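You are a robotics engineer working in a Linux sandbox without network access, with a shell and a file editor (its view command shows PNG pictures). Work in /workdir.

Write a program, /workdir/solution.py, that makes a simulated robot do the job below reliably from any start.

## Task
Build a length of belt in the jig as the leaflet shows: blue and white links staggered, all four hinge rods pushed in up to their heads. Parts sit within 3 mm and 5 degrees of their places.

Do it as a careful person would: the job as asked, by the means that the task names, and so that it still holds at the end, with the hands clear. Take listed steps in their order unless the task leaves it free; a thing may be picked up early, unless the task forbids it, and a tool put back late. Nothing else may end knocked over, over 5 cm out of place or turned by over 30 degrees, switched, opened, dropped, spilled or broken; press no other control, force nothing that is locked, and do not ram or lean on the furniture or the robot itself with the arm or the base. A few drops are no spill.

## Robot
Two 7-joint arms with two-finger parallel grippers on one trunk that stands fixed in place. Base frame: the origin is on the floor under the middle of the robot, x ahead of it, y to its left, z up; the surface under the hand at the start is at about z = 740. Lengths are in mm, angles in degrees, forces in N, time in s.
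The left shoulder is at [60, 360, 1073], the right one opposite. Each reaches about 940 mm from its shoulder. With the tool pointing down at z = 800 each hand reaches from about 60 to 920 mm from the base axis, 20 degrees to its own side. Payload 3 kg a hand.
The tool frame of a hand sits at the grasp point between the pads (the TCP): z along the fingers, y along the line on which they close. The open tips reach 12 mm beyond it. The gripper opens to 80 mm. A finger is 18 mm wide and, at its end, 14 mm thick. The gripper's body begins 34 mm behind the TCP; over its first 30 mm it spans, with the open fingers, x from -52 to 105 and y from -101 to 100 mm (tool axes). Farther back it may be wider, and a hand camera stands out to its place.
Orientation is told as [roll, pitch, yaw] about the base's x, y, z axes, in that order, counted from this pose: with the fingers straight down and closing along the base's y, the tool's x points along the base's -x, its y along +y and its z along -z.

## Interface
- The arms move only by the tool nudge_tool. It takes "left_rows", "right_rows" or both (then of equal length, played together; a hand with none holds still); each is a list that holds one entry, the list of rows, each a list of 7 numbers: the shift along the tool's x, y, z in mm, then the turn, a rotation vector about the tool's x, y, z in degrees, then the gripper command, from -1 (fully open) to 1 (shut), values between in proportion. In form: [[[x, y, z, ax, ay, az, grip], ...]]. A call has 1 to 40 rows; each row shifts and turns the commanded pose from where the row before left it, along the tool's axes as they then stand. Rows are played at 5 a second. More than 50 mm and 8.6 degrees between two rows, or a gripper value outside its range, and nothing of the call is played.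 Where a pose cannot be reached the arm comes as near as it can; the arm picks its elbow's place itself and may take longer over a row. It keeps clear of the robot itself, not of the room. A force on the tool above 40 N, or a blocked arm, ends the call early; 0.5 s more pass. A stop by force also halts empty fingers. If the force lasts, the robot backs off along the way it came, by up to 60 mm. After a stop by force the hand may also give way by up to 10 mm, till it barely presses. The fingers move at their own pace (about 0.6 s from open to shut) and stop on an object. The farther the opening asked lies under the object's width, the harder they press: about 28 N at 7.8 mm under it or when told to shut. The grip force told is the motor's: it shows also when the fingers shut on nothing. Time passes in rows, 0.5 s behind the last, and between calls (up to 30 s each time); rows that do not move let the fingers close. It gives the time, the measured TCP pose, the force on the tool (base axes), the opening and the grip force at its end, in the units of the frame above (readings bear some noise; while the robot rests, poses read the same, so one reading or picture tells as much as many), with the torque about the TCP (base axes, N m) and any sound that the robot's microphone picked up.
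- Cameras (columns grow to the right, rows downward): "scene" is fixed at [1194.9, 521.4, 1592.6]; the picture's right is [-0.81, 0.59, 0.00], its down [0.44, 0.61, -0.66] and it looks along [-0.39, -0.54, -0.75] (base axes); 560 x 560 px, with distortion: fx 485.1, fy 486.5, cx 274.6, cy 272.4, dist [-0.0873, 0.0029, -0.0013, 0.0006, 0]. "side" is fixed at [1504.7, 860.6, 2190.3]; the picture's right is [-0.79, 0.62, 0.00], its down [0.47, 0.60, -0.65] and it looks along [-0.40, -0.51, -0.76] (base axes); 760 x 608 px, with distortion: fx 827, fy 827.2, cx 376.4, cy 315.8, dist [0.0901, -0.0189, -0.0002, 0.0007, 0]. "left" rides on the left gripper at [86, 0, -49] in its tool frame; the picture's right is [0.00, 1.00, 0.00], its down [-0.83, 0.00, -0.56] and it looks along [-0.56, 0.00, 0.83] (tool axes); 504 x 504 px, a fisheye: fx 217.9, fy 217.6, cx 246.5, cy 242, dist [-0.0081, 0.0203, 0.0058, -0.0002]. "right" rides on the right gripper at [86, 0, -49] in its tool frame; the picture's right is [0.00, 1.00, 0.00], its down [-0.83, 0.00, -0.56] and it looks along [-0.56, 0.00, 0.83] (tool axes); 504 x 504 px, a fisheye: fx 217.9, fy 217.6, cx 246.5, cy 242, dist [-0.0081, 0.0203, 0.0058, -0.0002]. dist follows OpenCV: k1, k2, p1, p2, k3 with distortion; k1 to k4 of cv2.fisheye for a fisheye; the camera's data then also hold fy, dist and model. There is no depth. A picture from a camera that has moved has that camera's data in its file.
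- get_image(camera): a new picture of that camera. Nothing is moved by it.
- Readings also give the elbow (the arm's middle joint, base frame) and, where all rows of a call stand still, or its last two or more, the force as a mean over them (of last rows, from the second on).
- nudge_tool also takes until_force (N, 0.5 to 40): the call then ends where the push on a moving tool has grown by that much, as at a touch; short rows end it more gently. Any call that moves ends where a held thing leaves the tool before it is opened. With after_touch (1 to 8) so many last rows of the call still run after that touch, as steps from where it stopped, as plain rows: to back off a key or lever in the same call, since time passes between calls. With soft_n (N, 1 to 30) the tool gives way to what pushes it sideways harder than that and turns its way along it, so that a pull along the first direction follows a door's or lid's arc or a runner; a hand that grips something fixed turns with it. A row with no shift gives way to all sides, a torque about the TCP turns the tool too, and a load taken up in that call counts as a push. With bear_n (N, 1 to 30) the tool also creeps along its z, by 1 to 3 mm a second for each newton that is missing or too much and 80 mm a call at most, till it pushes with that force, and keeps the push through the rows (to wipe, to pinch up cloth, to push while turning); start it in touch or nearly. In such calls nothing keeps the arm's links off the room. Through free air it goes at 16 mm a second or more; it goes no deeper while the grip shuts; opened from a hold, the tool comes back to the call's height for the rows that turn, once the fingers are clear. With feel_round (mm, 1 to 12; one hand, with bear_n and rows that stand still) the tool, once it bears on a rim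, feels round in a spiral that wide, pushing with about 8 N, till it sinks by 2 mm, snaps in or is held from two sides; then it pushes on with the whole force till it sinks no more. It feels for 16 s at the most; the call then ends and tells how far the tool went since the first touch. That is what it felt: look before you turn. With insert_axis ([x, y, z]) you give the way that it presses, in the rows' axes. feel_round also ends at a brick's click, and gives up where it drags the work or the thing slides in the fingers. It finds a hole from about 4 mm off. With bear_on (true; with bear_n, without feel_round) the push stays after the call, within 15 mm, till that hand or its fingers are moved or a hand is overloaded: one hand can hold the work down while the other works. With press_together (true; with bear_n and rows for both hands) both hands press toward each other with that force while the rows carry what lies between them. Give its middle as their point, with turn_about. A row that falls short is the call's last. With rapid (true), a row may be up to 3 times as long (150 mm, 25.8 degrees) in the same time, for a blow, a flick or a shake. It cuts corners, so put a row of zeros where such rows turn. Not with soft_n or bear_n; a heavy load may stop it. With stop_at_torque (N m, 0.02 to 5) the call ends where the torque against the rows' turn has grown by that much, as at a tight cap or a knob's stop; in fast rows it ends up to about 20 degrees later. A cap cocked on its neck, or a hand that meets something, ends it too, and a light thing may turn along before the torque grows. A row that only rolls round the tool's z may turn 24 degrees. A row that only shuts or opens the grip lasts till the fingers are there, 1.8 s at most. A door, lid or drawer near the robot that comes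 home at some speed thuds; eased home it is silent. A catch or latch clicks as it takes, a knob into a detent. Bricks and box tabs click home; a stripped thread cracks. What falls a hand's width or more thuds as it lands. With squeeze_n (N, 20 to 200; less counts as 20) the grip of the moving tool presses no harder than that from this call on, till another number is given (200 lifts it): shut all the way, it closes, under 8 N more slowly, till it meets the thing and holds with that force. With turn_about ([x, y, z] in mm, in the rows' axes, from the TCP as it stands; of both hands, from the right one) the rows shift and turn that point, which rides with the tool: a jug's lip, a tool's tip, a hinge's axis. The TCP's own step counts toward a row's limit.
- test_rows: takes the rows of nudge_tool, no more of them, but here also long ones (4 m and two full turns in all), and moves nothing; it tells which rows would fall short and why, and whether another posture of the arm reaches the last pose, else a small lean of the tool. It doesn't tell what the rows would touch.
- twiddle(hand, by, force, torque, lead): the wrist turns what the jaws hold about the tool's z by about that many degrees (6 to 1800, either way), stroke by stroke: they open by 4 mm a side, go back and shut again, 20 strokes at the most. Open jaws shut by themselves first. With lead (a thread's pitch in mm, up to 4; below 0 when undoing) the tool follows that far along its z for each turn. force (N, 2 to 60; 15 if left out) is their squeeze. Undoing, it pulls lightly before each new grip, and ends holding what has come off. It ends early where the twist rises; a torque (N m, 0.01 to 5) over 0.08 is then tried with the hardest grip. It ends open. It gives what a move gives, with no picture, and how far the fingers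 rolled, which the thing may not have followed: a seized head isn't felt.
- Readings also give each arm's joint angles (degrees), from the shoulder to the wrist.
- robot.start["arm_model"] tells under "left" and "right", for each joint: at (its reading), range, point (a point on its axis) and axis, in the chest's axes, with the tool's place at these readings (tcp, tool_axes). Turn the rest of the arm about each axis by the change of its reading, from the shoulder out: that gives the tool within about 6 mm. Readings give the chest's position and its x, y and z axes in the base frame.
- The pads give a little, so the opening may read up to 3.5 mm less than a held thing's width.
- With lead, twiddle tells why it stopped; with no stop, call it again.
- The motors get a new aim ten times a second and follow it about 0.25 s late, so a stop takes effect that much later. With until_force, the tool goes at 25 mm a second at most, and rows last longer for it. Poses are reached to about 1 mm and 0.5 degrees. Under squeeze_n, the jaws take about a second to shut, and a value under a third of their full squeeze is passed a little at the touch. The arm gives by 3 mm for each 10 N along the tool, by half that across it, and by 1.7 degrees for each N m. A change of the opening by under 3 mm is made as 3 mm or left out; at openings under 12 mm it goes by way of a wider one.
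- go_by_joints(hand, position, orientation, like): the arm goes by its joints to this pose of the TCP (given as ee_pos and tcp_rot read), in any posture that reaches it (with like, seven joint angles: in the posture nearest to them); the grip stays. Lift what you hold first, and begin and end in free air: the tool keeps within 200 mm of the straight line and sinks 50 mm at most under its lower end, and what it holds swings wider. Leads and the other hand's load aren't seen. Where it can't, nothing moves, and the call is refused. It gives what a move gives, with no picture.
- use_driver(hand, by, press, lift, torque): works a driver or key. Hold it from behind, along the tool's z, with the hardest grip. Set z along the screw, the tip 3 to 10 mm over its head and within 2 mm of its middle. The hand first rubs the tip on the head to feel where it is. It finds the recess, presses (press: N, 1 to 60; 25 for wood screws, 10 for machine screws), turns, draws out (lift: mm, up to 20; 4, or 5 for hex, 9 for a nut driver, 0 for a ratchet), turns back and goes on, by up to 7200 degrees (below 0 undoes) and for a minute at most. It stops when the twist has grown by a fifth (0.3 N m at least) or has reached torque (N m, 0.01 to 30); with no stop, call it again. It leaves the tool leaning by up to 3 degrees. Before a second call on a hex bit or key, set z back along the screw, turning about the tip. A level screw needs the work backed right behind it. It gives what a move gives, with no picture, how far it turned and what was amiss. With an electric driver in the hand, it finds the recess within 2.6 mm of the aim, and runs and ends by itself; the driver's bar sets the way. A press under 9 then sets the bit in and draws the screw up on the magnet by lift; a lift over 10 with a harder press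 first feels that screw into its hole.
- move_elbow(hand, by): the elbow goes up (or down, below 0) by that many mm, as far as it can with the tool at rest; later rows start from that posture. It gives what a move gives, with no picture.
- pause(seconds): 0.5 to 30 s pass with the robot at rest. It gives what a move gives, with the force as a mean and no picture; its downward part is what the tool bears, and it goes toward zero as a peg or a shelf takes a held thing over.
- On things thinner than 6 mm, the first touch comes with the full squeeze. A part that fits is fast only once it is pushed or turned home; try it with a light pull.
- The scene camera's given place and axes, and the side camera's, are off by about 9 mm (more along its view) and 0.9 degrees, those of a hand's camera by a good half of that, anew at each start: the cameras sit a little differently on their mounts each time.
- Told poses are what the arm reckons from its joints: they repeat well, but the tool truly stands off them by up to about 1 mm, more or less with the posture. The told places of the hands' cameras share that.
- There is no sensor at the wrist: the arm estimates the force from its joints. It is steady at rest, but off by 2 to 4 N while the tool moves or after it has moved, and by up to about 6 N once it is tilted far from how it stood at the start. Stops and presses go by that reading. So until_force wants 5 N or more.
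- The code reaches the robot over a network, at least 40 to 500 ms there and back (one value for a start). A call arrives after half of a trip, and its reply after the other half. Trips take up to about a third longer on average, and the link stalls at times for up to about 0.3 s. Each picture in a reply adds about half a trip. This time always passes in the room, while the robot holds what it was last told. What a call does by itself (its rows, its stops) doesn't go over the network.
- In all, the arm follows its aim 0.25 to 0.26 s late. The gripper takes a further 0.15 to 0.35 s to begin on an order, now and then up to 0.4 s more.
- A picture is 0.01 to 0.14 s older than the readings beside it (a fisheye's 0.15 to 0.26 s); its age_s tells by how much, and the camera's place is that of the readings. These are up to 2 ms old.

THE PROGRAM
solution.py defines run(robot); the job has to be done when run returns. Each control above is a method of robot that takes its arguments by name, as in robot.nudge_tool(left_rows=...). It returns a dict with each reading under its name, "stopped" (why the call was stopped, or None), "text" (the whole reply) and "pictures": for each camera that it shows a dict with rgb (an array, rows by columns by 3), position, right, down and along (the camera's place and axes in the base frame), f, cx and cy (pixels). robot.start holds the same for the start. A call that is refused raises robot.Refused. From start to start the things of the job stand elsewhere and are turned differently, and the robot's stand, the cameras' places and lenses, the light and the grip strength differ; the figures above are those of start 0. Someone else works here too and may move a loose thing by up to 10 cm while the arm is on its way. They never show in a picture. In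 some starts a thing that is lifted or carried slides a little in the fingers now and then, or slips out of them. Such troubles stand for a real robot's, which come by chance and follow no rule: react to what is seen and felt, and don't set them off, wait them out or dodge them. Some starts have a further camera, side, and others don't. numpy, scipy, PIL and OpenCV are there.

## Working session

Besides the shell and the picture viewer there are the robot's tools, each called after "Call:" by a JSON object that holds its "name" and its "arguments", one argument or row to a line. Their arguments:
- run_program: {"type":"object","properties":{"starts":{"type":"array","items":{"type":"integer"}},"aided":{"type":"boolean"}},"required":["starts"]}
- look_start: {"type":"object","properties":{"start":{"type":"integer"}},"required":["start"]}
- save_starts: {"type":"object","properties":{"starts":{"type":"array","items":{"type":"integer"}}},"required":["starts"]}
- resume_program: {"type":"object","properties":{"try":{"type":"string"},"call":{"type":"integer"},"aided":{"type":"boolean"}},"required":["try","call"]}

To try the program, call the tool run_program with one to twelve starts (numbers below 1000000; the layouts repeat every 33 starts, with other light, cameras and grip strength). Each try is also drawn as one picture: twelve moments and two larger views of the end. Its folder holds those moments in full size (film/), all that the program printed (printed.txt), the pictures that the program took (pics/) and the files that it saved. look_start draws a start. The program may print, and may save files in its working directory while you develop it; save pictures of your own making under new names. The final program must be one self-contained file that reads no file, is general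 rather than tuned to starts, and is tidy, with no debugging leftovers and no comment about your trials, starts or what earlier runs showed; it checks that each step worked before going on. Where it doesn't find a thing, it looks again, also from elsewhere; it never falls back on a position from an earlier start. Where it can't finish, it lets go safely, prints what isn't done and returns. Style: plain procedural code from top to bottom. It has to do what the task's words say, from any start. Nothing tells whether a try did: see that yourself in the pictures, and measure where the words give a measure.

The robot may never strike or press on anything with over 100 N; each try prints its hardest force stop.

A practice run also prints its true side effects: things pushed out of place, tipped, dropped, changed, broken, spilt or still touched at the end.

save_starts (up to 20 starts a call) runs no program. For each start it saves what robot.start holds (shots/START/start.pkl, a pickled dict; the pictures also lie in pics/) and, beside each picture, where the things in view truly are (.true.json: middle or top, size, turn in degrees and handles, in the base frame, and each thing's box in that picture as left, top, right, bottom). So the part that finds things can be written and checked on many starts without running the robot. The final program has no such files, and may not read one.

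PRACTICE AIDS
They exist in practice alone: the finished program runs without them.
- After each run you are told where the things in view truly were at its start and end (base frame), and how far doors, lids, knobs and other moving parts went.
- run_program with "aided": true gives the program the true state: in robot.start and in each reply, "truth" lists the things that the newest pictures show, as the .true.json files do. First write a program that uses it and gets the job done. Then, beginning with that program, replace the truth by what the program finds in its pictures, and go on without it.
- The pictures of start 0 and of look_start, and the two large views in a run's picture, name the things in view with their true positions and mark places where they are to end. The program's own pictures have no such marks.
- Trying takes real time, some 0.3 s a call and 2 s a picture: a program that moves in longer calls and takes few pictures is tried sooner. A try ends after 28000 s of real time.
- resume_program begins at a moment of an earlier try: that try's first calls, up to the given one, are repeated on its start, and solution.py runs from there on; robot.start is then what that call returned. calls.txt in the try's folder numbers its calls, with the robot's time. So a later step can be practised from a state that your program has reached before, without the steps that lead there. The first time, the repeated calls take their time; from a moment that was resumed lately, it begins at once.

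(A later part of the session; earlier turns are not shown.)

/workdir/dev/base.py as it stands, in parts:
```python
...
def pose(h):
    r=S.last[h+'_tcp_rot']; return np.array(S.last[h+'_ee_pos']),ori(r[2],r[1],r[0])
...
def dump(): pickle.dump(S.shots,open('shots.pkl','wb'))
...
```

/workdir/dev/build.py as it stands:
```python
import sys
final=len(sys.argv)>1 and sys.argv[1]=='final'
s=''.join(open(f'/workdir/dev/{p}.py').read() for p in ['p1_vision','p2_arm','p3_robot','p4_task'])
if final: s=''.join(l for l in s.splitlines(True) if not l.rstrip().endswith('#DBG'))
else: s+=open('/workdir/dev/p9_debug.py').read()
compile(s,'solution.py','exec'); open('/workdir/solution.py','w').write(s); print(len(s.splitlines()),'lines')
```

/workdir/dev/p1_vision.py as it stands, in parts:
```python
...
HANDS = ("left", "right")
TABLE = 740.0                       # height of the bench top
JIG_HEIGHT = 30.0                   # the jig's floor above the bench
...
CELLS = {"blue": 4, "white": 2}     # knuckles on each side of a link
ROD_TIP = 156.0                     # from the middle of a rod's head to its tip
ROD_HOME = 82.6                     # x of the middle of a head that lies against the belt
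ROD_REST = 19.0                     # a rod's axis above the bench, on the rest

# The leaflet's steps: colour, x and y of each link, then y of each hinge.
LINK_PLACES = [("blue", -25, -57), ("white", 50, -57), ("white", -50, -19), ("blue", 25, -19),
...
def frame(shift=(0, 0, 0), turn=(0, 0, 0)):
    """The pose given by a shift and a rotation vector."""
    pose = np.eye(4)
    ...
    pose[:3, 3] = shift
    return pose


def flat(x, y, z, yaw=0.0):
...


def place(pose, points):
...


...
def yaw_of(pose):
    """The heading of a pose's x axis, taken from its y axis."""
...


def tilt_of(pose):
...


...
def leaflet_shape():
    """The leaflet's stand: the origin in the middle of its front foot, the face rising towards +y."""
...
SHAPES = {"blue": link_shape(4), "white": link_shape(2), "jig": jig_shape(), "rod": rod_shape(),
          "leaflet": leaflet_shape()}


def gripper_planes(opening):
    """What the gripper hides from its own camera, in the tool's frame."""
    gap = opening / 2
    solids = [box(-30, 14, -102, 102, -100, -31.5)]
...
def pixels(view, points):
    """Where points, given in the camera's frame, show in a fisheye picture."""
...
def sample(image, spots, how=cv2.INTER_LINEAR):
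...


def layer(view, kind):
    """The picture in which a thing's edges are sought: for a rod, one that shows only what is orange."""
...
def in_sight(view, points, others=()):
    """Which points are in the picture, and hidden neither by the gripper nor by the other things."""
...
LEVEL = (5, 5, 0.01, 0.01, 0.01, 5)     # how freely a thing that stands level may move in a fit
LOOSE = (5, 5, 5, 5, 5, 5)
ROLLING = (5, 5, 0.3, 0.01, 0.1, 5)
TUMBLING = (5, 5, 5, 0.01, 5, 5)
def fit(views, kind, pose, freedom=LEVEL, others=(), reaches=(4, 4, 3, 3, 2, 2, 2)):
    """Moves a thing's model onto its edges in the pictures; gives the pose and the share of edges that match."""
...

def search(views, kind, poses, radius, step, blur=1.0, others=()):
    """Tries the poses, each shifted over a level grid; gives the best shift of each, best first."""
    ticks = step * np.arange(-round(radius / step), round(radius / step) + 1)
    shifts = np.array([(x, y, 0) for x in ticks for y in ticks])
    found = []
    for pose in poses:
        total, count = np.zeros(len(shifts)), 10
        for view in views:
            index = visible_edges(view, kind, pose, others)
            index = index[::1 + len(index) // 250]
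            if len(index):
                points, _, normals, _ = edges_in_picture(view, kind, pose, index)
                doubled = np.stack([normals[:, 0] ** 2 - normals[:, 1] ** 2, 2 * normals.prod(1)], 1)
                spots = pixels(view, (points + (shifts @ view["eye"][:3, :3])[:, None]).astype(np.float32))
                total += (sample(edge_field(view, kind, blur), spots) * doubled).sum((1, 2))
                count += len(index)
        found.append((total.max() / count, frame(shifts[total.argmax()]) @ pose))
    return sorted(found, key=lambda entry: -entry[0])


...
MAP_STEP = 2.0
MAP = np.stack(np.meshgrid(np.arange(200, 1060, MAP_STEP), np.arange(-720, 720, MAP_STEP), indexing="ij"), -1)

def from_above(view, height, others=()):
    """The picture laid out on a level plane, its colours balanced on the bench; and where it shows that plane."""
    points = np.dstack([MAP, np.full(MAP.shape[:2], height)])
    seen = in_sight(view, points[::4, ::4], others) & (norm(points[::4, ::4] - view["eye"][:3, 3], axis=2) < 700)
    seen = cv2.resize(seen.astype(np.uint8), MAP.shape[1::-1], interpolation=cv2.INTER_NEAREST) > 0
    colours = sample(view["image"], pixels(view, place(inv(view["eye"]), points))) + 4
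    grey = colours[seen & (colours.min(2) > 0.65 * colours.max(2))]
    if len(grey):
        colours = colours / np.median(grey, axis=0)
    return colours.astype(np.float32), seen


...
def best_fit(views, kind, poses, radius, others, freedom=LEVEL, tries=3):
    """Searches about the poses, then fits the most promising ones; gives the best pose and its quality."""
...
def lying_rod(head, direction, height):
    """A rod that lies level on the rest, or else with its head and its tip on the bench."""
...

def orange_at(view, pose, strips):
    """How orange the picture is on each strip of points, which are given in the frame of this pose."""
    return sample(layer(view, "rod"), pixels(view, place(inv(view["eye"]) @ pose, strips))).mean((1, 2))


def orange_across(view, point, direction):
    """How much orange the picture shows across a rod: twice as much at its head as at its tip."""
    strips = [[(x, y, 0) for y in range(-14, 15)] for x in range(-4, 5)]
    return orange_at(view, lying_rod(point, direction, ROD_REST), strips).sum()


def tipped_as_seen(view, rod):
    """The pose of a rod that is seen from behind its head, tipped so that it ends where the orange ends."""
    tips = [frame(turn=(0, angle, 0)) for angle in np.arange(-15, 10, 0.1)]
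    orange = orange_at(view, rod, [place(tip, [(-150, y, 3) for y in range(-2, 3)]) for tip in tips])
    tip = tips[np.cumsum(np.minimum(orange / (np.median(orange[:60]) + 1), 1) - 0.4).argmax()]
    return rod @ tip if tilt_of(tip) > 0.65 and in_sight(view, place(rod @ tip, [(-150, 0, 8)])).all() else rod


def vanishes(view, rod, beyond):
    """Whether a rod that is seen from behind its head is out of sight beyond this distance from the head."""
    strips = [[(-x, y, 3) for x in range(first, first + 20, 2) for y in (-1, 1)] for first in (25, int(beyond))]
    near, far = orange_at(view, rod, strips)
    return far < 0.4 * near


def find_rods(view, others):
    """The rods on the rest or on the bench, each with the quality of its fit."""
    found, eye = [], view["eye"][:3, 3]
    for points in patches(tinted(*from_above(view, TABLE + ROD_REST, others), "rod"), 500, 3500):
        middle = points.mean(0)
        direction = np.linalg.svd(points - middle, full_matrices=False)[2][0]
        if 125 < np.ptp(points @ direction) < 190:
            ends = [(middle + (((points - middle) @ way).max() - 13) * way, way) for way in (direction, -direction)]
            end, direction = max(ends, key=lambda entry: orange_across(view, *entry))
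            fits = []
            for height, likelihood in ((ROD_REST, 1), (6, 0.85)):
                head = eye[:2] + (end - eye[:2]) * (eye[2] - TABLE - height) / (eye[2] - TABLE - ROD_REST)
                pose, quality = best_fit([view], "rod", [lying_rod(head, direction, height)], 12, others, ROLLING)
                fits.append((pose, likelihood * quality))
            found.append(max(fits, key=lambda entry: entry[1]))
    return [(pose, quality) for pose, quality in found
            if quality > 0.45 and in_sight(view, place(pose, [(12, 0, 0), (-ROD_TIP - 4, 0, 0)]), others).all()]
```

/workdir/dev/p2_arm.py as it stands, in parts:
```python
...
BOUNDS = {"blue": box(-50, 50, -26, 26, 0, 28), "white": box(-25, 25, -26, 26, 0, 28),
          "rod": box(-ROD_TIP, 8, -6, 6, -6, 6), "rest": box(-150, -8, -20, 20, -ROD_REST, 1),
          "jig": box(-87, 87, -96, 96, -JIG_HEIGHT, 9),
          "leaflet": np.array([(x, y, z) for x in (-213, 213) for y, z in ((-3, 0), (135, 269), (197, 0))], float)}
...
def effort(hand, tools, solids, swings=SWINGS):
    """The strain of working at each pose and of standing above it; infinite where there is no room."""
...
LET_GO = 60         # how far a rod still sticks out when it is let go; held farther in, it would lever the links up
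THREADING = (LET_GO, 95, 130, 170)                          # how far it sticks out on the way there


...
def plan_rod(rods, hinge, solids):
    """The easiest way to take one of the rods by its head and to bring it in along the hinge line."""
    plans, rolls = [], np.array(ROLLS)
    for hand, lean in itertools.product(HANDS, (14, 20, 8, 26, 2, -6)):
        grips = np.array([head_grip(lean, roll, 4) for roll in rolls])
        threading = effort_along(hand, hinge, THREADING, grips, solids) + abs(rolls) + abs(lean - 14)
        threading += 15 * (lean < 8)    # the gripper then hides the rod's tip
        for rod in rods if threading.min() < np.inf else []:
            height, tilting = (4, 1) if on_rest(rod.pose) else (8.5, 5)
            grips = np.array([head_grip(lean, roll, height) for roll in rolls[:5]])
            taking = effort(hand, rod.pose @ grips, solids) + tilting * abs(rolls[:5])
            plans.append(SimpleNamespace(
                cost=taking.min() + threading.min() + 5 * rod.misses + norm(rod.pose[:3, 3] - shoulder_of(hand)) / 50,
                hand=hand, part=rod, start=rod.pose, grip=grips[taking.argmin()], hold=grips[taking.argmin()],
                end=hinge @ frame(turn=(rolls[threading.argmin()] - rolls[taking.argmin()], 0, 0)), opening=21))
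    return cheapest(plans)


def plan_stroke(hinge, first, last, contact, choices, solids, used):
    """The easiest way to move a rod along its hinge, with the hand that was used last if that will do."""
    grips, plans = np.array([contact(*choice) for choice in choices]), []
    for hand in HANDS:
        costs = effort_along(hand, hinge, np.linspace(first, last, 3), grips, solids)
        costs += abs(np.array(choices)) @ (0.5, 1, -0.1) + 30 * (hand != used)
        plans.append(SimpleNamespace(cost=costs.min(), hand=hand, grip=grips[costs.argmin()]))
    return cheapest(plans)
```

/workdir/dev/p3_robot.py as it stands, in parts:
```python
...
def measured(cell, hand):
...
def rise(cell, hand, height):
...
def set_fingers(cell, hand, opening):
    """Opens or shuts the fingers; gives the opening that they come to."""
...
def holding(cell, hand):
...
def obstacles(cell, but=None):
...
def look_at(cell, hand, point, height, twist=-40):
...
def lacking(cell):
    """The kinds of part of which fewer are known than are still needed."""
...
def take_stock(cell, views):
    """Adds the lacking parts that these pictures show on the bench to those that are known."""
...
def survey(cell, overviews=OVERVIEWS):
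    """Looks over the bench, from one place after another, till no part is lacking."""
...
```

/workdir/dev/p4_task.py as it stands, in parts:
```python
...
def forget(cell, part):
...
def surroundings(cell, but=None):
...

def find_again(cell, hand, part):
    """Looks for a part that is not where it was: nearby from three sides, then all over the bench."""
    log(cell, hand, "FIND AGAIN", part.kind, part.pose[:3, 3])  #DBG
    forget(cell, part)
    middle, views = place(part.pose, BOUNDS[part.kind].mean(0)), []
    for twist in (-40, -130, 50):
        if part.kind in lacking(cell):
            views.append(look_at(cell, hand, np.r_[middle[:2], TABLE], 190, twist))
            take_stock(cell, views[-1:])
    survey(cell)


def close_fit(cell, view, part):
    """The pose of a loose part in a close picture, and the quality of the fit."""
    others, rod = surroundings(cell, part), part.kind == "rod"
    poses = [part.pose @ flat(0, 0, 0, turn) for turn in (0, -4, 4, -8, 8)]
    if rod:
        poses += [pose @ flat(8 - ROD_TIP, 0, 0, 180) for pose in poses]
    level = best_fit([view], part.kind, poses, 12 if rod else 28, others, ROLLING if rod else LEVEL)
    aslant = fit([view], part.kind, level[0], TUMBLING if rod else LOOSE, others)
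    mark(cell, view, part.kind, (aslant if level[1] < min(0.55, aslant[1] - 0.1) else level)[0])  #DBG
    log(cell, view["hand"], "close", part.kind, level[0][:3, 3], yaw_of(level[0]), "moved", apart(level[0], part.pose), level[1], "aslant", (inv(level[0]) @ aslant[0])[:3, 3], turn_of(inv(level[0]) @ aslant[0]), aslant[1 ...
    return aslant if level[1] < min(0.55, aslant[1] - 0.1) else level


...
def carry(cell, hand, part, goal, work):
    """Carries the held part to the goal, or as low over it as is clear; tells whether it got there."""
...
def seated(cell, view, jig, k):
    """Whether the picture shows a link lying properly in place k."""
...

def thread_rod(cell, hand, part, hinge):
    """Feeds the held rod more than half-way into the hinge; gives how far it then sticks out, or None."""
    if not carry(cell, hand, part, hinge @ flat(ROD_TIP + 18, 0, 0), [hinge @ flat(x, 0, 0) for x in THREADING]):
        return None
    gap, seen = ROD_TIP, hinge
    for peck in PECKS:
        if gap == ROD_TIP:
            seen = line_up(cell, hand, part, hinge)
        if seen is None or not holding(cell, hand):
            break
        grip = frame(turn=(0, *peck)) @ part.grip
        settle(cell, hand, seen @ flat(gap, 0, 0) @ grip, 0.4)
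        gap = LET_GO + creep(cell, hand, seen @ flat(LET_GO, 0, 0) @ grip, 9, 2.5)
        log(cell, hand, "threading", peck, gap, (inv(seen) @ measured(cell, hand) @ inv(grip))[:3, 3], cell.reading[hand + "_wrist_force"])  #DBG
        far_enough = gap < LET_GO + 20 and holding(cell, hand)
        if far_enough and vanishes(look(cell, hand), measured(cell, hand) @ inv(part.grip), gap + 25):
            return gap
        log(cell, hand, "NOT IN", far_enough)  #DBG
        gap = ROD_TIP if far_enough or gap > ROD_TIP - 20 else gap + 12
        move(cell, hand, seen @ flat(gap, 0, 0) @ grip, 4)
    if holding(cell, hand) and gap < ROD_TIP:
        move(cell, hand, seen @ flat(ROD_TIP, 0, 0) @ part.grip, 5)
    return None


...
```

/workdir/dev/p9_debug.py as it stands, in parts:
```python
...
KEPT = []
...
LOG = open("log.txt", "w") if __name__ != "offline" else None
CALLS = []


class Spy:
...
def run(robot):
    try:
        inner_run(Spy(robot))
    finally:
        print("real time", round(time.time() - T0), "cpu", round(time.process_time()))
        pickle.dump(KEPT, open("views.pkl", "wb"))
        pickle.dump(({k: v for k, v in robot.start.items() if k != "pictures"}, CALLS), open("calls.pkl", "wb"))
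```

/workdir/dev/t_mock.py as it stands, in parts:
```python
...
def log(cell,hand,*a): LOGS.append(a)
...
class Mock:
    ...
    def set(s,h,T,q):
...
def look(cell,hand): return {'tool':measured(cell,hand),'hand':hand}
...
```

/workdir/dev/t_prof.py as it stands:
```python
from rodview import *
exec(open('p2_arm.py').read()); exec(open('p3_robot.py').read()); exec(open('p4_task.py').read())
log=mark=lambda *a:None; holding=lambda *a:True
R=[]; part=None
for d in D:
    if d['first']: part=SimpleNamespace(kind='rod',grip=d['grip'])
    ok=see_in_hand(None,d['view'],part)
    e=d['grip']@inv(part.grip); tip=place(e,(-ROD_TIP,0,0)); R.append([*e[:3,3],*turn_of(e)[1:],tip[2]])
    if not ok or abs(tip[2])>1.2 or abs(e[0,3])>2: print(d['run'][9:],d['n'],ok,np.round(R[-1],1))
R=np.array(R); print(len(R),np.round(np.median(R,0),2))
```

View /workdir/v/s.png

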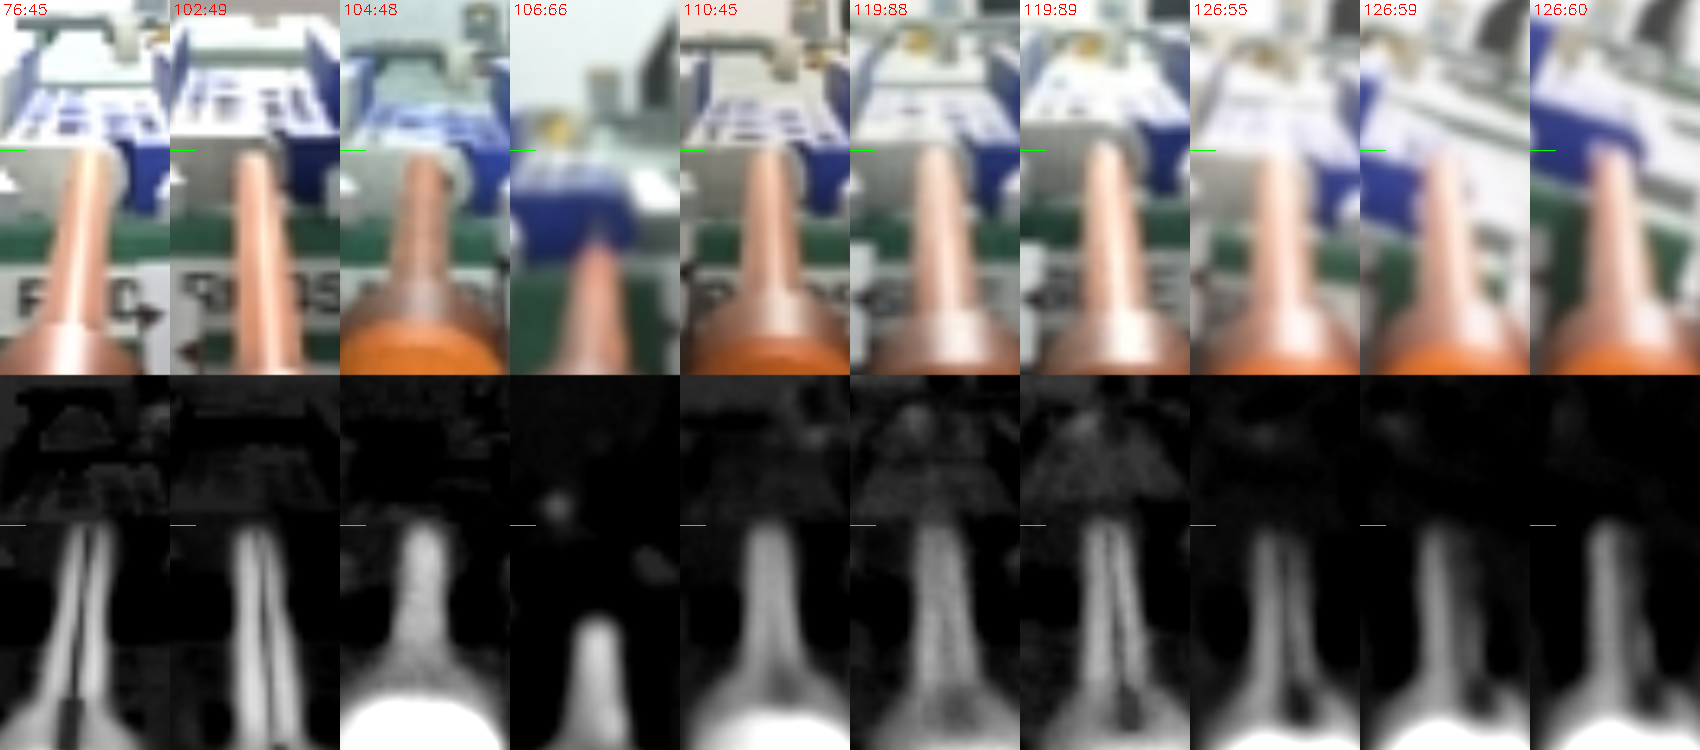

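```bash
cd /workdir/dev; cat > t_p4.py <<'EOF'
from rodview import *
A=np.arange(-15,10,.1); seen=set()
for d in D:
    v=d['view']; pose=v['tool']@inv(d['grip'])
    pts=np.array([place(pose@frame(turn=(0,a,0)),[(-150,y,3) for y in np.arange(-4,4.1,1)]) for a in A])
    o=sample(layer(v,'rod'),pixels(v,place(inv(v['eye']),pts)))[...,0].max(1)
    eye=place(inv(pose),v['eye'][:3,3])
    d['o']=o; d['eye']=eye
for run in sorted({d['run'] for d in D}):
    E=[d for d in D if d['run']==run and d['eye'][2]<50 and not (run[9:]=='104' and 60<d['n']<99) and not (run[9:]=='106' and d['n']>64)]
    s=[np.median(d['o'][110:140]) for d in E]; b=[d['o'][165:190].mean() for d in E]
    r={t:[A[np.cumsum(np.minimum(d['o'],2*t)-t).argmax()] for d in E] for t in (28,32,36)}
    print(run[9:],'eye z',sorted({round(d['eye'][2]) for d in E}),'shaft %.0f-%.0f back %.0f'%(min(s),max(s),max(b)),*['%.1f..%.1f'%(min(x),max(x)) for x in r.values()])
EOF
python3 t_p4.py; grep -h "PLAN ROD" ../runs/01[0-3]*/log.txt | sed 's/.*\[\(.*\)\]$/\1/' | awk '{print int($2-0.5)}' | sort -n | uniq -c; cat t_mock.py | head -70
```

```text
69 eye z [28] shaft 50-58 back 6 -0.4..-0.4 -0.6..-0.5 -0.8..-0.7
73 eye z [30] shaft 47-53 back 11 -0.2..0.1 -0.4..-0.1 -0.7..-0.2
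76 eye z [31] shaft 52-60 back 12 -0.2..0.2 -0.3..0.1 -0.6..-0.0
81 eye z [29] shaft 55-61 back 8 -0.0..0.2 -0.1..-0.0 -0.3..-0.1
82 eye z [29] shaft 58-60 back 6 -0.5..-0.5 -0.6..-0.6 -0.7..-0.7
85 eye z [37] shaft 70-72 back 6 0.2..0.2 0.1..0.1 -0.0..-0.0
93 eye z [27] shaft 61-62 back 8 -0.0..-0.0 -0.1..-0.1 -0.2..-0.2
96 eye z [29] shaft 53-54 back 7 -0.4..-0.4 -0.5..-0.5 -0.7..-0.6
102 eye z [38] shaft 60-66 back 10 -0.4..0.3 -0.5..0.2 -0.6..0.1
104 eye z [25] shaft 57-72 back 8 -0.4..0.1 -0.5..-0.0 -0.7..-0.1
106 eye z [32] shaft 50-60 back 5 -0.3..0.1 -0.4..-0.0 -0.6..-0.2
110 eye z [26] shaft 51-59 back 11 -0.2..0.4 -0.3..0.3 -0.5..0.1
113 eye z [34] shaft 59-66 back 4 -0.1..0.1 -0.2..-0.0 -0.3..-0.1
116 eye z [32] shaft 55-65 back 5 -0.3..-0.1 -0.4..-0.2 -0.5..-0.3
119 eye z [29] shaft 44-54 back 17 -0.6..0.3 -0.9..0.2 -1.2..-0.0
122 eye z [28] shaft 50-58 back 10 -0.4..-0.0 -0.5..-0.1 -0.6..-0.2
124 eye z [40] shaft 45-49 back 5 -0.5..-0.4 -0.7..-0.5 -0.9..-0.6
126 eye z [28] shaft 33-42 back 4 -1.4..-0.4 -2.3..-0.6 -3.7..-0.8
99 eye z [36] shaft 54-70 back 6 -0.3..-0.0 -0.4..-0.1 -0.5..-0.2
     45 -14
     18 0
      1 5
      2 8
      3 18
from t_plan import *
for p in ('p3_robot','p4_task'): exec(open(p+'.py').read())
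np.set_printoptions(precision=0,suppress=True,linewidth=220)
LOGS=[]; V=True
def log(cell,hand,*a): LOGS.append(a)
def mark(*a): pass
def keep(*a): pass
def rows_ik(h,Ts,q):
    q=np.array(q,float); Q=[]; M=[]
    for T in Ts:
        for it in range(12):
            now,P,A=chain(h,q[None]); e=np.r_[T[:3,3]-now[0,:3,3],300*Rotation.from_matrix(T[:3,:3]@now[0,:3,:3].T).as_rotvec()]
            if norm(e)<.2: break
            J=np.hstack([np.cross(A[0],now[0,:3,3]-P[0]),300*A[0]]).T
            q=np.clip(q+np.degrees(J.T@np.linalg.solve(J@J.T+30*np.eye(6),e)),*ARMS[h].limits)
        Q.append(q.copy()); M.append(norm(e))
    return np.array(Q),np.array(M)
class Mock:
    class Refused(Exception): pass
    def __init__(s,n):
        s.start=pickle.load(open(f'/workdir/shots/{n}/start.pkl','rb')); s.r={k:v for k,v in s.start.items() if k!='pictures'}; s.r.update(stopped=None,text='')
        s.T={h:toolpose(s.r,h) for h in HANDS}; s.held=0; s.n=0; s.worst=(-99,); s.bad=[]; s.cell=None; s.t=0
    def set(s,h,T,q):
        s.T[h]=T; s.r=dict(s.r); s.r[h+'_ee_pos']=list(T[:3,3]); s.r[h+'_tcp_rot']=list(Rotation.from_matrix((T@DOWN)[:3,:3]).as_euler('xyz',degrees=True)); s.r[h+'_joint angles']=list(q); return s.r
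    def check(s,h,Q,what):
        tools,joints,axes=chain(h,Q); j,al,ac,rad=ARM_BALLS.T; axes[:,::2]*=-SIDE[h]
        P=np.hstack([joints[:,j]+al[:,None]*axes[:,j]+ac[:,None]*axes[:,j+1],HAND_POINTS@tools[:,:3,:3].transpose(0,2,1)+tools[:,None,:3,3]])
        D=np.r_[rad,np.zeros(len(HAND_POINTS))]-room_at(s.hard,P); l=D.max()+2; what=what+str(D.max(0).argmax())
        if l>0 and V: print('   !!',what,round(l),h,'from',s.T[h][:3,3],Q[0],'->',chain(h,Q)[0][-1][:3,3],Q[-1],'\n      ',[x for x in LOGS if x[0].startswith('PLAN')][-1:],[x for x in LOGS if x[0]=='travel'][-1])
        if l>s.worst[0]: s.worst=(round(l,1),what,s.T[h][:3,3].round())
    def nudge_tool(s,**k):
        h='left' if 'left_rows' in k else 'right'; T=s.T[h]; Ts=[]
        for r in k[h+'_rows'][0]:
            assert norm(r[:3])<=50 and norm(r[3:6])<=8.6; T=T@frame(r[:3],r[3:6]); Ts.append(T)
        q,m=rows_ik(h,Ts,s.r[h+'_joint angles']); s.check(h,q,'rows'); s.t+=.7+.2*len(Ts)
        if m.max()>2 and V: print('   miss',m,q[0],q[-1],[x for x in LOGS if x[0].startswith('PLAN')][-1:],LOGS[-1])
        if m.max()>2: s.bad.append(('rows miss',round(m.max()),T[:3,3].round()))
        s.set(h,T,q[-1]); s.r[h+'_opening']=max((1-r[6])*40,s.held); return s.r
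    def go_by_joints(s,hand,position,orientation,like):
        T=frame(position); T[:3,:3]=Rotation.from_euler('xyz',orientation,degrees=True).as_matrix(); T=T@DOWN; s.n+=1
        e=apart(chain(hand,np.array([like]))[0][0],T); q0=np.array(s.r[hand+'_joint angles']); s.t+=1.3+abs(q0-like).max()/45
        if e>2: s.bad.append(('go miss',round(e),np.round(position)))
        s.check(hand,np.linspace(q0,like,30),'go'); return s.set(hand,T,like)
def look(cell,hand): return {'tool':measured(cell,hand),'hand':hand}
def close_fit(cell,view,part):
    cell.robot.held=11 if part.kind=='rod' else 5.3; return part.pose,1
def see_in_hand(*a): return True
def jig_in(cell,*a): return cell.jig
def seated(*a): return True
def measure_rod(cell,hand,y): cell.gaps[y]=-1; return True
lg=let_go
def let_go(cell,hand,o): cell.robot.held=0; lg(cell,hand,o)
pr=push_rod
def push_rod(cell,*a): cell.robot.held=0; return pr(cell,*a)
def get_bearings(cell):
    for h in HANDS:
        for o in OVERVIEWS[:2]: overview(cell,h,*o)
    cell.jig,cell.leaflet=jig,leaf
    [look_at(cell, hand, cell.jig[:3, 3], 150, twist) for hand in HANDS[::-1] for twist in (60, -40, -140)]
    cell.loose=[SimpleNamespace(kind=k,pose=p,score=1,misses=0) for k,p in links+rods]; cell.rests=[('rest',p) for k,p in rods]
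    if s%8==0:
        for h in HANDS:
            for o in OVERVIEWS[2:]: overview(cell,h,*o)
    return True
for s in map(int,sys.argv[1:]):
    t0=time.time(); jig,leaf,links,rods=scene(s); R=Mock(s); R.hard=solids_of([('leaflet',leaf),('jig',jig)]); LOGS.clear(); run(R)
    tr=[l for l in LOGS if l[0]=='travel']
    print(s,'travels',len(tr),'strides',R.n,'sim',round(R.t),'worst',R.worst,'maxrows',max(l[4] for l in tr),'bad',R.bad[:4],f'{time.time()-t0:.0f}s',flush=True)
```

```bash
cd /workdir/dev; python3 - <<'EOF'
def sub(f, a, b):
    s=open(f).read(); assert s.count(a)==1, (f, s.count(a), a[:60]); open(f,'w').write(s.replace(a,b))
f='p1_vision.py'
s=open(f).read()
a=s.index('def orange_at('); b=s.index('def find_rods(')
s=s[:a]+'''def orange_at(view, pose, strips):
    """How orange the picture is at each point of these strips, which are given in the frame of this pose."""
    return sample(layer(view, "rod"), pixels(view, place(inv(view["eye"]) @ pose, strips)))[..., 0]


def orange_across(view, point, direction):
    """How much orange the picture shows across a rod: twice as much at its head as at its tip."""
    strips = [[(x, y, 0) for y in range(-14, 15)] for x in range(-4, 5)]
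    return orange_at(view, lying_rod(point, direction, ROD_REST), strips).sum()


def shaft_seen(view, rod, poses):
    """For each of these poses in a rod's frame, how surely a shaft shows there, from -1 to 1."""
    orange = orange_at(view, rod, [place(pose, [(0, y, 3) for y in range(-4, 5)]) for pose in poses])
    return np.minimum(orange.max(1) / SHAFT_ORANGE, 2) - 1


def tipped_as_seen(view, rod):
    """The pose of a rod that is seen from behind its head, tipped so that it ends where its shaft is seen to end."""
    tips = np.array([frame(turn=(0, angle, 0)) for angle in np.arange(-15, 10, 0.1)])
    tip = tips[np.cumsum(shaft_seen(view, rod, tips @ flat(-150, 0, 0))).argmax()]
    return rod @ tip if tilt_of(tip) > 0.75 and in_sight(view, place(rod @ tip, [(-150, 0, 8)])).all() else rod


'''+s[b:]
s=s.replace('''ROD_REST = 19.0                     # a rod's axis above the bench, on the rest
''','''ROD_REST = 19.0                     # a rod's axis above the bench, on the rest
SHAFT_ORANGE = 23.0                 # half of the orange that a rod's pale shaft shows from behind
''')
open(f,'w').write(s)
sub('p4_task.py','''        far_enough = gap < LET_GO + 20 and holding(cell, hand)
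        if far_enough and vanishes(look(cell, hand), measured(cell, hand) @ inv(part.grip), gap + 25):
            return gap
''','''        far_enough = gap < LET_GO + 20 and holding(cell, hand)
        if far_enough and inside_belt(look(cell, hand), part):
            return gap
''')
sub('p4_task.py','''def thread_rod(''','''def inside_belt(view, part):
    """Whether the far half of the held rod is out of sight, as it is in the hinge but not on top of the belt."""
    return shaft_seen(view, view["tool"] @ inv(part.grip), [flat(x, 0, 0) for x in range(-150, -110, 4)]).mean() < 0


def thread_rod(''')
sub('p2_arm.py','(14, 20, 8, 26, 2, -6)','(14, 8, 20, 2, -6)')
sub('p2_arm.py','''        threading += 15 * (lean < 8)    # the gripper then hides the rod's tip
''','''        threading += 15 * (not 8 <= lean <= 14)     # the gripper or the head would hide the rod's tip
''')
sub('t_mock.py','def seated(*a)','def inside_belt(*a): return True\ndef seated(*a)')
EOF
python3 t_prof.py; nproc; (for i in 0 1 2; do python3 t_mock.py $(seq $i 3 32) > /tmp/mock$i.txt 2>&1 & done; wait); cat /tmp/mock?.txt | cut -c1-170 | grep -v "^      " | sort -n | head -50
```

```text
104 72 True [-3.8 -0.1 -1.   3.8 -0.5  9.4]
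104 73 False [-3.8 -0.1 -1.   3.8 -0.5  9.4]
104 74 True [-4.  -0.2 -0.9  0.3 -0.2 -0.1]
104 95 True [-1.  -0.1 -0.3  4.3  0.4 11.4]
104 96 True [-1.3 -0.2 -0.7  5.8  0.4 15.1]
104 97 True [-2.1 -0.1 -1.1  5.8  0.6 14.6]
106 65 True [  0.    0.   -0.3  -4.1  -0.2 -11.5]
106 66 True [  0.7  -0.1  -0.9  -6.1  -0.3 -17.5]
106 67 True [  0.9  -0.1  -0.9  -6.1  -0.5 -17.4]
106 68 True [  0.3  -0.1  -1.4  -6.1  -0.3 -17.9]
106 69 True [ -0.2  -0.1  -1.6  -6.1  -0.3 -18.2]
126 47 True [ 0.4 -0.2 -0.3 -0.9 -0.  -2.8]
126 48 True [ 0.5 -0.1 -0.2 -0.9  0.1 -2.7]
126 51 True [-0.3 -0.1  0.2 -0.8 -0.4 -2. ]
126 52 True [-0.3 -0.1  0.2 -0.8 -0.3 -2. ]
126 55 True [ 0.8 -0.2 -0.3 -0.9  0.1 -2.8]
126 56 True [ 1.  -0.2 -0.2 -0.9  0.1 -2.7]
106 [-0.05 -0.12 -0.15 -0.   -0.09 -0.08]
2
   !! rows25 2 right from [ 663. -194.  784.] [  40.   40.  -22.  114.   76.   19. -138.] -> [ 663. -120.  784.] [  47.   43.  -22.  110.   72.   18. -127.] 
0 travels 63 strides 98 sim 674 worst (np.float64(-10.8), 'rows33', array([ 796., -143.,  770.])) maxrows 33 bad [] 44s
1 travels 46 strides 65 sim 542 worst (np.float64(-10.1), 'rows60', array([809.,  52., 789.])) maxrows 37 bad [] 38s
2 travels 51 strides 81 sim 585 worst (np.float64(-1.9), 'rows14', array([ 537., -255.,  787.])) maxrows 35 bad [] 41s
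3 travels 51 strides 77 sim 585 worst (np.float64(-2.6), 'rows24', array([532., -33., 790.])) maxrows 28 bad [] 33s
4 travels 50 strides 75 sim 566 worst (np.float64(-23.3), 'rows14', array([ 630., -134.,  768.])) maxrows 33 bad [] 26s
5 travels 48 strides 73 sim 552 worst (np.float64(-11.2), 'rows24', array([773., 191., 787.])) maxrows 33 bad [] 27s
6 travels 48 strides 75 sim 556 worst (np.float64(-15.3), 'rows25', array([ 715., -212.,  781.])) maxrows 30 bad [] 26s
7 travels 55 strides 93 sim 629 worst (np.float64(-6.6), 'go12', array([ 501., -365.,  850.])) maxrows 35 bad [] 52s
8 travels 57 strides 88 sim 610 worst (np.float64(-10.5), 'rows25', array([ 555., -154.,  771.])) maxrows 32 bad [] 25s
9 travels 49 strides 70 sim 563 worst (np.float64(-19.6), 'rows35', array([822., -31., 770.])) maxrows 29 bad [] 28s
10 travels 46 strides 73 sim 551 worst (np.float64(-5.2), 'rows25', array([ 714., -229.,  793.])) maxrows 32 bad [] 20s
11 travels 46 strides 68 sim 536 worst (np.float64(-23.3), 'rows25', array([696., 134., 768.])) maxrows 34 bad [] 31s
12 travels 50 strides 75 sim 559 worst (np.float64(-19.8), 'rows60', array([782., -37., 770.])) maxrows 37 bad [] 28s
13 travels 48 strides 72 sim 550 worst (np.float64(-23.3), 'rows14', array([705., 153., 768.])) maxrows 27 bad [] 22s
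14 travels 48 strides 71 sim 551 worst (np.float64(-23.3), 'rows23', array([735., 186., 768.])) maxrows 34 bad [] 25s
15 travels 48 strides 75 sim 554 worst (np.float64(2.4), 'rows25', array([ 663., -194.,  784.])) maxrows 30 bad [] 28s
16 travels 57 strides 88 sim 619 worst (np.float64(-3.7), 'rows73', array([875., -55., 771.])) maxrows 43 bad [] 25s
17 travels 51 strides 75 sim 590 worst (np.float64(-7.7), 'rows63', array([ 820., -330.,  807.])) maxrows 31 bad [] 35s
18 travels 51 strides 81 sim 586 worst (np.float64(-6.1), 'rows25', array([ 514., -123.,  787.])) maxrows 30 bad [] 33s
19 travels 52 strides 77 sim 599 worst (np.float64(-10.7), 'rows25', array([ 778., -310.,  781.])) maxrows 32 bad [] 34s
20 travels 48 strides 70 sim 558 worst (np.float64(-15.6), 'rows14', array([783.,  80., 787.])) maxrows 29 bad [] 35s
21 travels 48 strides 72 sim 549 worst (np.float64(-23.3), 'rows14', array([447., 141., 768.])) maxrows 36 bad [] 25s
22 travels 48 strides 68 sim 550 worst (np.float64(-23.3), 'rows24', array([470.,  21., 768.])) maxrows 30 bad [] 38s
23 travels 51 strides 76 sim 582 worst (np.float64(-15.9), 'rows25', array([819.,   1., 771.])) maxrows 32 bad [] 35s
24 travels 59 strides 86 sim 620 worst (np.float64(-17.4), 'rows35', array([ 528., -271.,  770.])) maxrows 29 bad [] 32s
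25 travels 51 strides 73 sim 584 worst (np.float64(-14.4), 'rows27', array([794., 134., 783.])) maxrows 32 bad [] 43s
26 travels 51 strides 76 sim 578 worst (np.float64(-23.3), 'rows17', array([720., 170., 768.])) maxrows 27 bad [] 28s
27 travels 46 strides 64 sim 548 worst (np.float64(-1.4), 'rows73', array([877.,  54., 790.])) maxrows 32 bad [] 23s
28 travels 46 strides 66 sim 547 worst (np.float64(-22.1), 'go24', array([ 761., -380.,  801.])) maxrows 27 bad [] 21s
29 travels 48 strides 72 sim 558 worst (np.float64(-22.9), 'rows73', array([425., 211., 770.])) maxrows 39 bad [] 26s
30 travels 50 strides 78 sim 583 worst (np.float64(-3.7), 'rows25', array([ 763., -193.,  790.])) maxrows 27 bad [] 24s
31 travels 49 strides 70 sim 563 worst (np.float64(-10.2), 'rows61', array([ 885., -231.,  771.])) maxrows 31 bad [] 20s
32 travels 58 strides 88 sim 625 worst (np.float64(-23.3), 'rows15', array([722., 219., 768.])) maxrows 38 bad [] 24s
```

```bash
cd /workdir/dev; python3 - <<'EOF'
def sub(f, a, b):
    s=open(f).read(); assert s.count(a)==1, (f, s.count(a), a[:60]); open(f,'w').write(s.replace(a,b))
f='p1_vision.py'
sub(f,'tilt_of(tip) > 0.75','tilt_of(tip) > 1.05')
sub(f,'''def search(views, kind, poses, radius, step, blur=1.0, others=()):
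    """Tries the poses, each shifted over a level grid; gives the best shift of each, best first."""
''','''def search(views, kind, poses, radius, step, blur=1.0, others=(), ground=None):
    """Tries the poses, each shifted over a grid, level or along the ground; gives each one's best, best first."""
''')
sub(f,'''    shifts = np.array([(x, y, 0) for x in ticks for y in ticks])
    found = []
    for pose in poses:
        total, count = np.zeros(len(shifts)), 10
''','''    shifts = np.array([(x, y, 0.0) for x in ticks for y in ticks])
    found = []
    for pose in poses:
        if ground is not None:
            feet = place(pose, FEET[kind]) + (shifts * (1, 1, 0))[:, None]
            shifts[:, 2] = (sample(ground, on_map(feet), cv2.INTER_NEAREST) - feet[..., 2]).max(1)
        total, count = np.zeros(len(shifts)), 10
''')
sub(f,'''          "leaflet": leaflet_shape()}
''','''          "leaflet": leaflet_shape()}
# The points on which a part may come to rest.
FEET = {kind: [(side * x, side * y, 0) for side in (-1, 1) for end in 12.5 * cells - 6.25 - 25 * np.arange(cells)
               for x, y in ((end, 19), (end, 7), (end - 12.5, 7))] for kind, cells in CELLS.items()}
FEET["rod"] = [(4, 0, -6), (-4, 0, -6)] + [(x, 0, -3) for x in range(-150, -10, 4)]
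''')
sub(f,'''def from_above(''','''def on_map(points):
    """The map's column and row at these points."""
    return ((points[..., :2] - MAP[0, 0]) / MAP_STEP)[..., ::-1]


def relief(solids):
    """A map of the heights of the bench and of these solids, each given by its corners."""
    ground = np.full(MAP.shape[:2], TABLE, np.float32)
    for corners in sorted(solids, key=lambda corners: corners[:, 2].max()):
        cv2.fillConvexPoly(ground, cv2.convexHull(on_map(corners).round().astype(np.int32)), corners[:, 2].max())
    return ground


def from_above(''')
s=open(f).read()
s+='''

def find_fallen(views, kind, middle, ground, others):
    """A part that has come to rest on other things near this point, level or aslant; and the quality of its fit."""
    if kind == "rod":
        yaws, origin, freedom = range(0, 360, 4), flat(ROD_TIP / 2, 0, 0), TUMBLING
        leans = [[(0, pitch, 0) for pitch in pitches] for pitches in ((0, 6, -6), (12, -12, 18, -18))]
    else:
        yaws, origin, freedom = range(0, 180, 9), frame(), LOOSE
        leans = [[(x, y, 0) for x in range(-36, 37, 12) for y in range(-36, 37, 12) if low <= np.hypot(x, y) < high]
                 for low, high in ((0, 1), (1, 20), (20, 40))]
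    tiles = [middle[:2] + (x, y) for x in (-54, 0, 54) for y in (-54, 0, 54)]
    best = (None, 0.0)
    for turns in leans:
        poses = [flat(*tile, TABLE + JIG_HEIGHT, yaw) @ frame(turn=turn) @ origin
                 for tile in tiles for yaw in yaws for turn in turns]
        for _, pose in search(views, kind, poses, 27, 3, 2.0, (), ground)[:12]:
            nearby = [pose @ inv(origin) @ flat(0, 0, up, yaw * yaws.step) @ origin
                      for up in (0, -3) for yaw in (0, -0.3, 0.3)]
            pose, _ = best_fit(views, kind, nearby, 4, (), freedom, 1)
            feet = place(pose, FEET[kind])
            if (sample(ground, on_map(feet[None]))[0] > feet[:, 2] + 5).mean() < 0.25:
                best = max(best, fit(views, kind, pose, freedom, others), key=lambda entry: entry[1])
        if best[1] > 0.6:
            break
    return best
'''
open(f,'w').write(s)

f='p2_arm.py'
sub(f,'''THREADING = (LET_GO, 95, 130, 170)                          # how far it sticks out on the way there
''','''THREADING = range(LET_GO, 181, 20)                          # how far it sticks out on the way there
''')
sub(f,'np.linspace(first, last, 3)','np.linspace(first, last, 7)')

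f='p4_task.py'
s=open(f).read()
a=s.index('def find_again('); b=s.index('def close_fit(')
s=s[:a]+'''def look_about(cell, hand, kind, middle):
    """Looks for a lacking part near this point from three sides: on the bench, then on top of the other things."""
    views = []
    for twist in (-40, -130, 50):
        if kind in lacking(cell):
            views.append(look_at(cell, hand, np.r_[middle[:2], TABLE + 15], 190, twist))
            take_stock(cell, views[-1:])
    if kind in lacking(cell):
        others = surroundings(cell)
        solids = [place(pose, corners) for name, pose in others if name != "leaflet"
                  for corners in SHAPES[name]["solids"]]
        ground = relief(solids + [place(pose, BOUNDS["rest"]) for _, pose in cell.rests])
        pose, quality = find_fallen(views, kind, middle, ground, others)
        FALLEN.append(dict(views=[view["number"] for view in views], kind=kind, middle=middle, others=others, rests=cell.rests, call=len(CALLS), found=(pose, quality)))  #DBG
        log(cell, hand, "FALLEN", kind, quality, *([] if pose is None else [pose[:3, 3], yaw_of(pose), tilt_of(pose)]))  #DBG
        if quality > 0.45:
            cell.loose.append(SimpleNamespace(kind=kind, pose=pose, score=quality, misses=0))


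def find_again(cell, hand, part):
    """Looks for a part that is not where it was: nearby, then all over the bench."""
    log(cell, hand, "FIND AGAIN", part.kind, part.pose[:3, 3])  #DBG
    forget(cell, part)
    look_about(cell, hand, part.kind, place(part.pose, BOUNDS[part.kind].mean(0)))
    survey(cell)


'''+s[b:]
s=s.replace('''    level = best_fit([view], part.kind, poses, 12 if rod else 28, others, ROLLING if rod else LEVEL)
''','''    radius = 12 if rod else 6 if part.pose[2, 3] > TABLE + 3 else 28
    level = best_fit([view], part.kind, poses, radius, others, ROLLING if rod else LEVEL)
''')
s=s.replace('''            survey(cell)


def stand_clear''','''            survey(cell)
            for kind in lacking(cell):
                look_about(cell, HANDS[surveys % 2], kind, cell.jig[:3, 3])


def stand_clear''')
open(f,'w').write(s)
sub('p9_debug.py','CALLS = []\n','CALLS = []\nFALLEN = []\n')
sub('p9_debug.py','''        pickle.dump(KEPT,''','''        pickle.dump(FALLEN, open("fallen.pkl", "wb"))
        pickle.dump(KEPT,''')
sub('build.py',"compile(s,","if len(sys.argv)>1 and not final: s+=open(f'/workdir/dev/{sys.argv[1]}.py').read()\ncompile(s,")
EOF
cat > h_drop.py <<'EOF'


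# test hook: lets parts fall near or on the jig
RNG = np.random.default_rng(0)
DROPPED = set()
real_lay, real_thread, real_bearings = lay_link, thread_rod, get_bearings


def get_bearings(cell):
    global RNG
    RNG = np.random.default_rng(int(abs(cell.reading["left_ee_pos"][0] * 1000 + cell.reading["pictures"]["left"]["rgb"].sum() % 997)))
    return real_bearings(cell)


def let_fall(cell, hand, part, end, box_):
    for t in range(200):
        goal = end @ flat(0, 0, 0, RNG.uniform(-40, 40))
        goal[:3, 3] = place(cell.jig, (RNG.uniform(*box_[:2]), RNG.uniform(*box_[2:]), 36 + 7 * (part.kind == "rod")))
        if effort(hand, [goal @ part.grip], obstacles(cell, part))[0] < 60:
            break
    if carry(cell, hand, part, goal, [goal]):
        log(cell, hand, "TESTDROP", part.kind, place(inv(cell.jig), goal[:3, 3]))
        set_fingers(cell, hand, 30)
        rise(cell, hand, 25)
        set_fingers(cell, hand, 0)


def lay_link(cell, hand, part, end):
    k = len(cell.laid)
    if k in (1, 3, 4, 6, 7) and k not in DROPPED:
        DROPPED.add(k)
        let_fall(cell, hand, part, end, (-100, 100, -100, 100))
    return real_lay(cell, hand, part, end)


def thread_rod(cell, hand, part, hinge):
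    k = 10 + len(cell.gaps)
    if k in (10, 12, 13) and k not in DROPPED:
        DROPPED.add(k)
        let_fall(cell, hand, part, hinge, (60, 200, -70, 70))
    return real_thread(cell, hand, part, hinge)
EOF
python3 build.py; python3 t_mock.py 15 | cut -c1-200
```

```text
1666 lines
15 travels 48 strides 78 sim 558 worst (np.float64(-3.5), 'rows25', array([ 663., -196.,  782.])) maxrows 30 bad [] 17s
```

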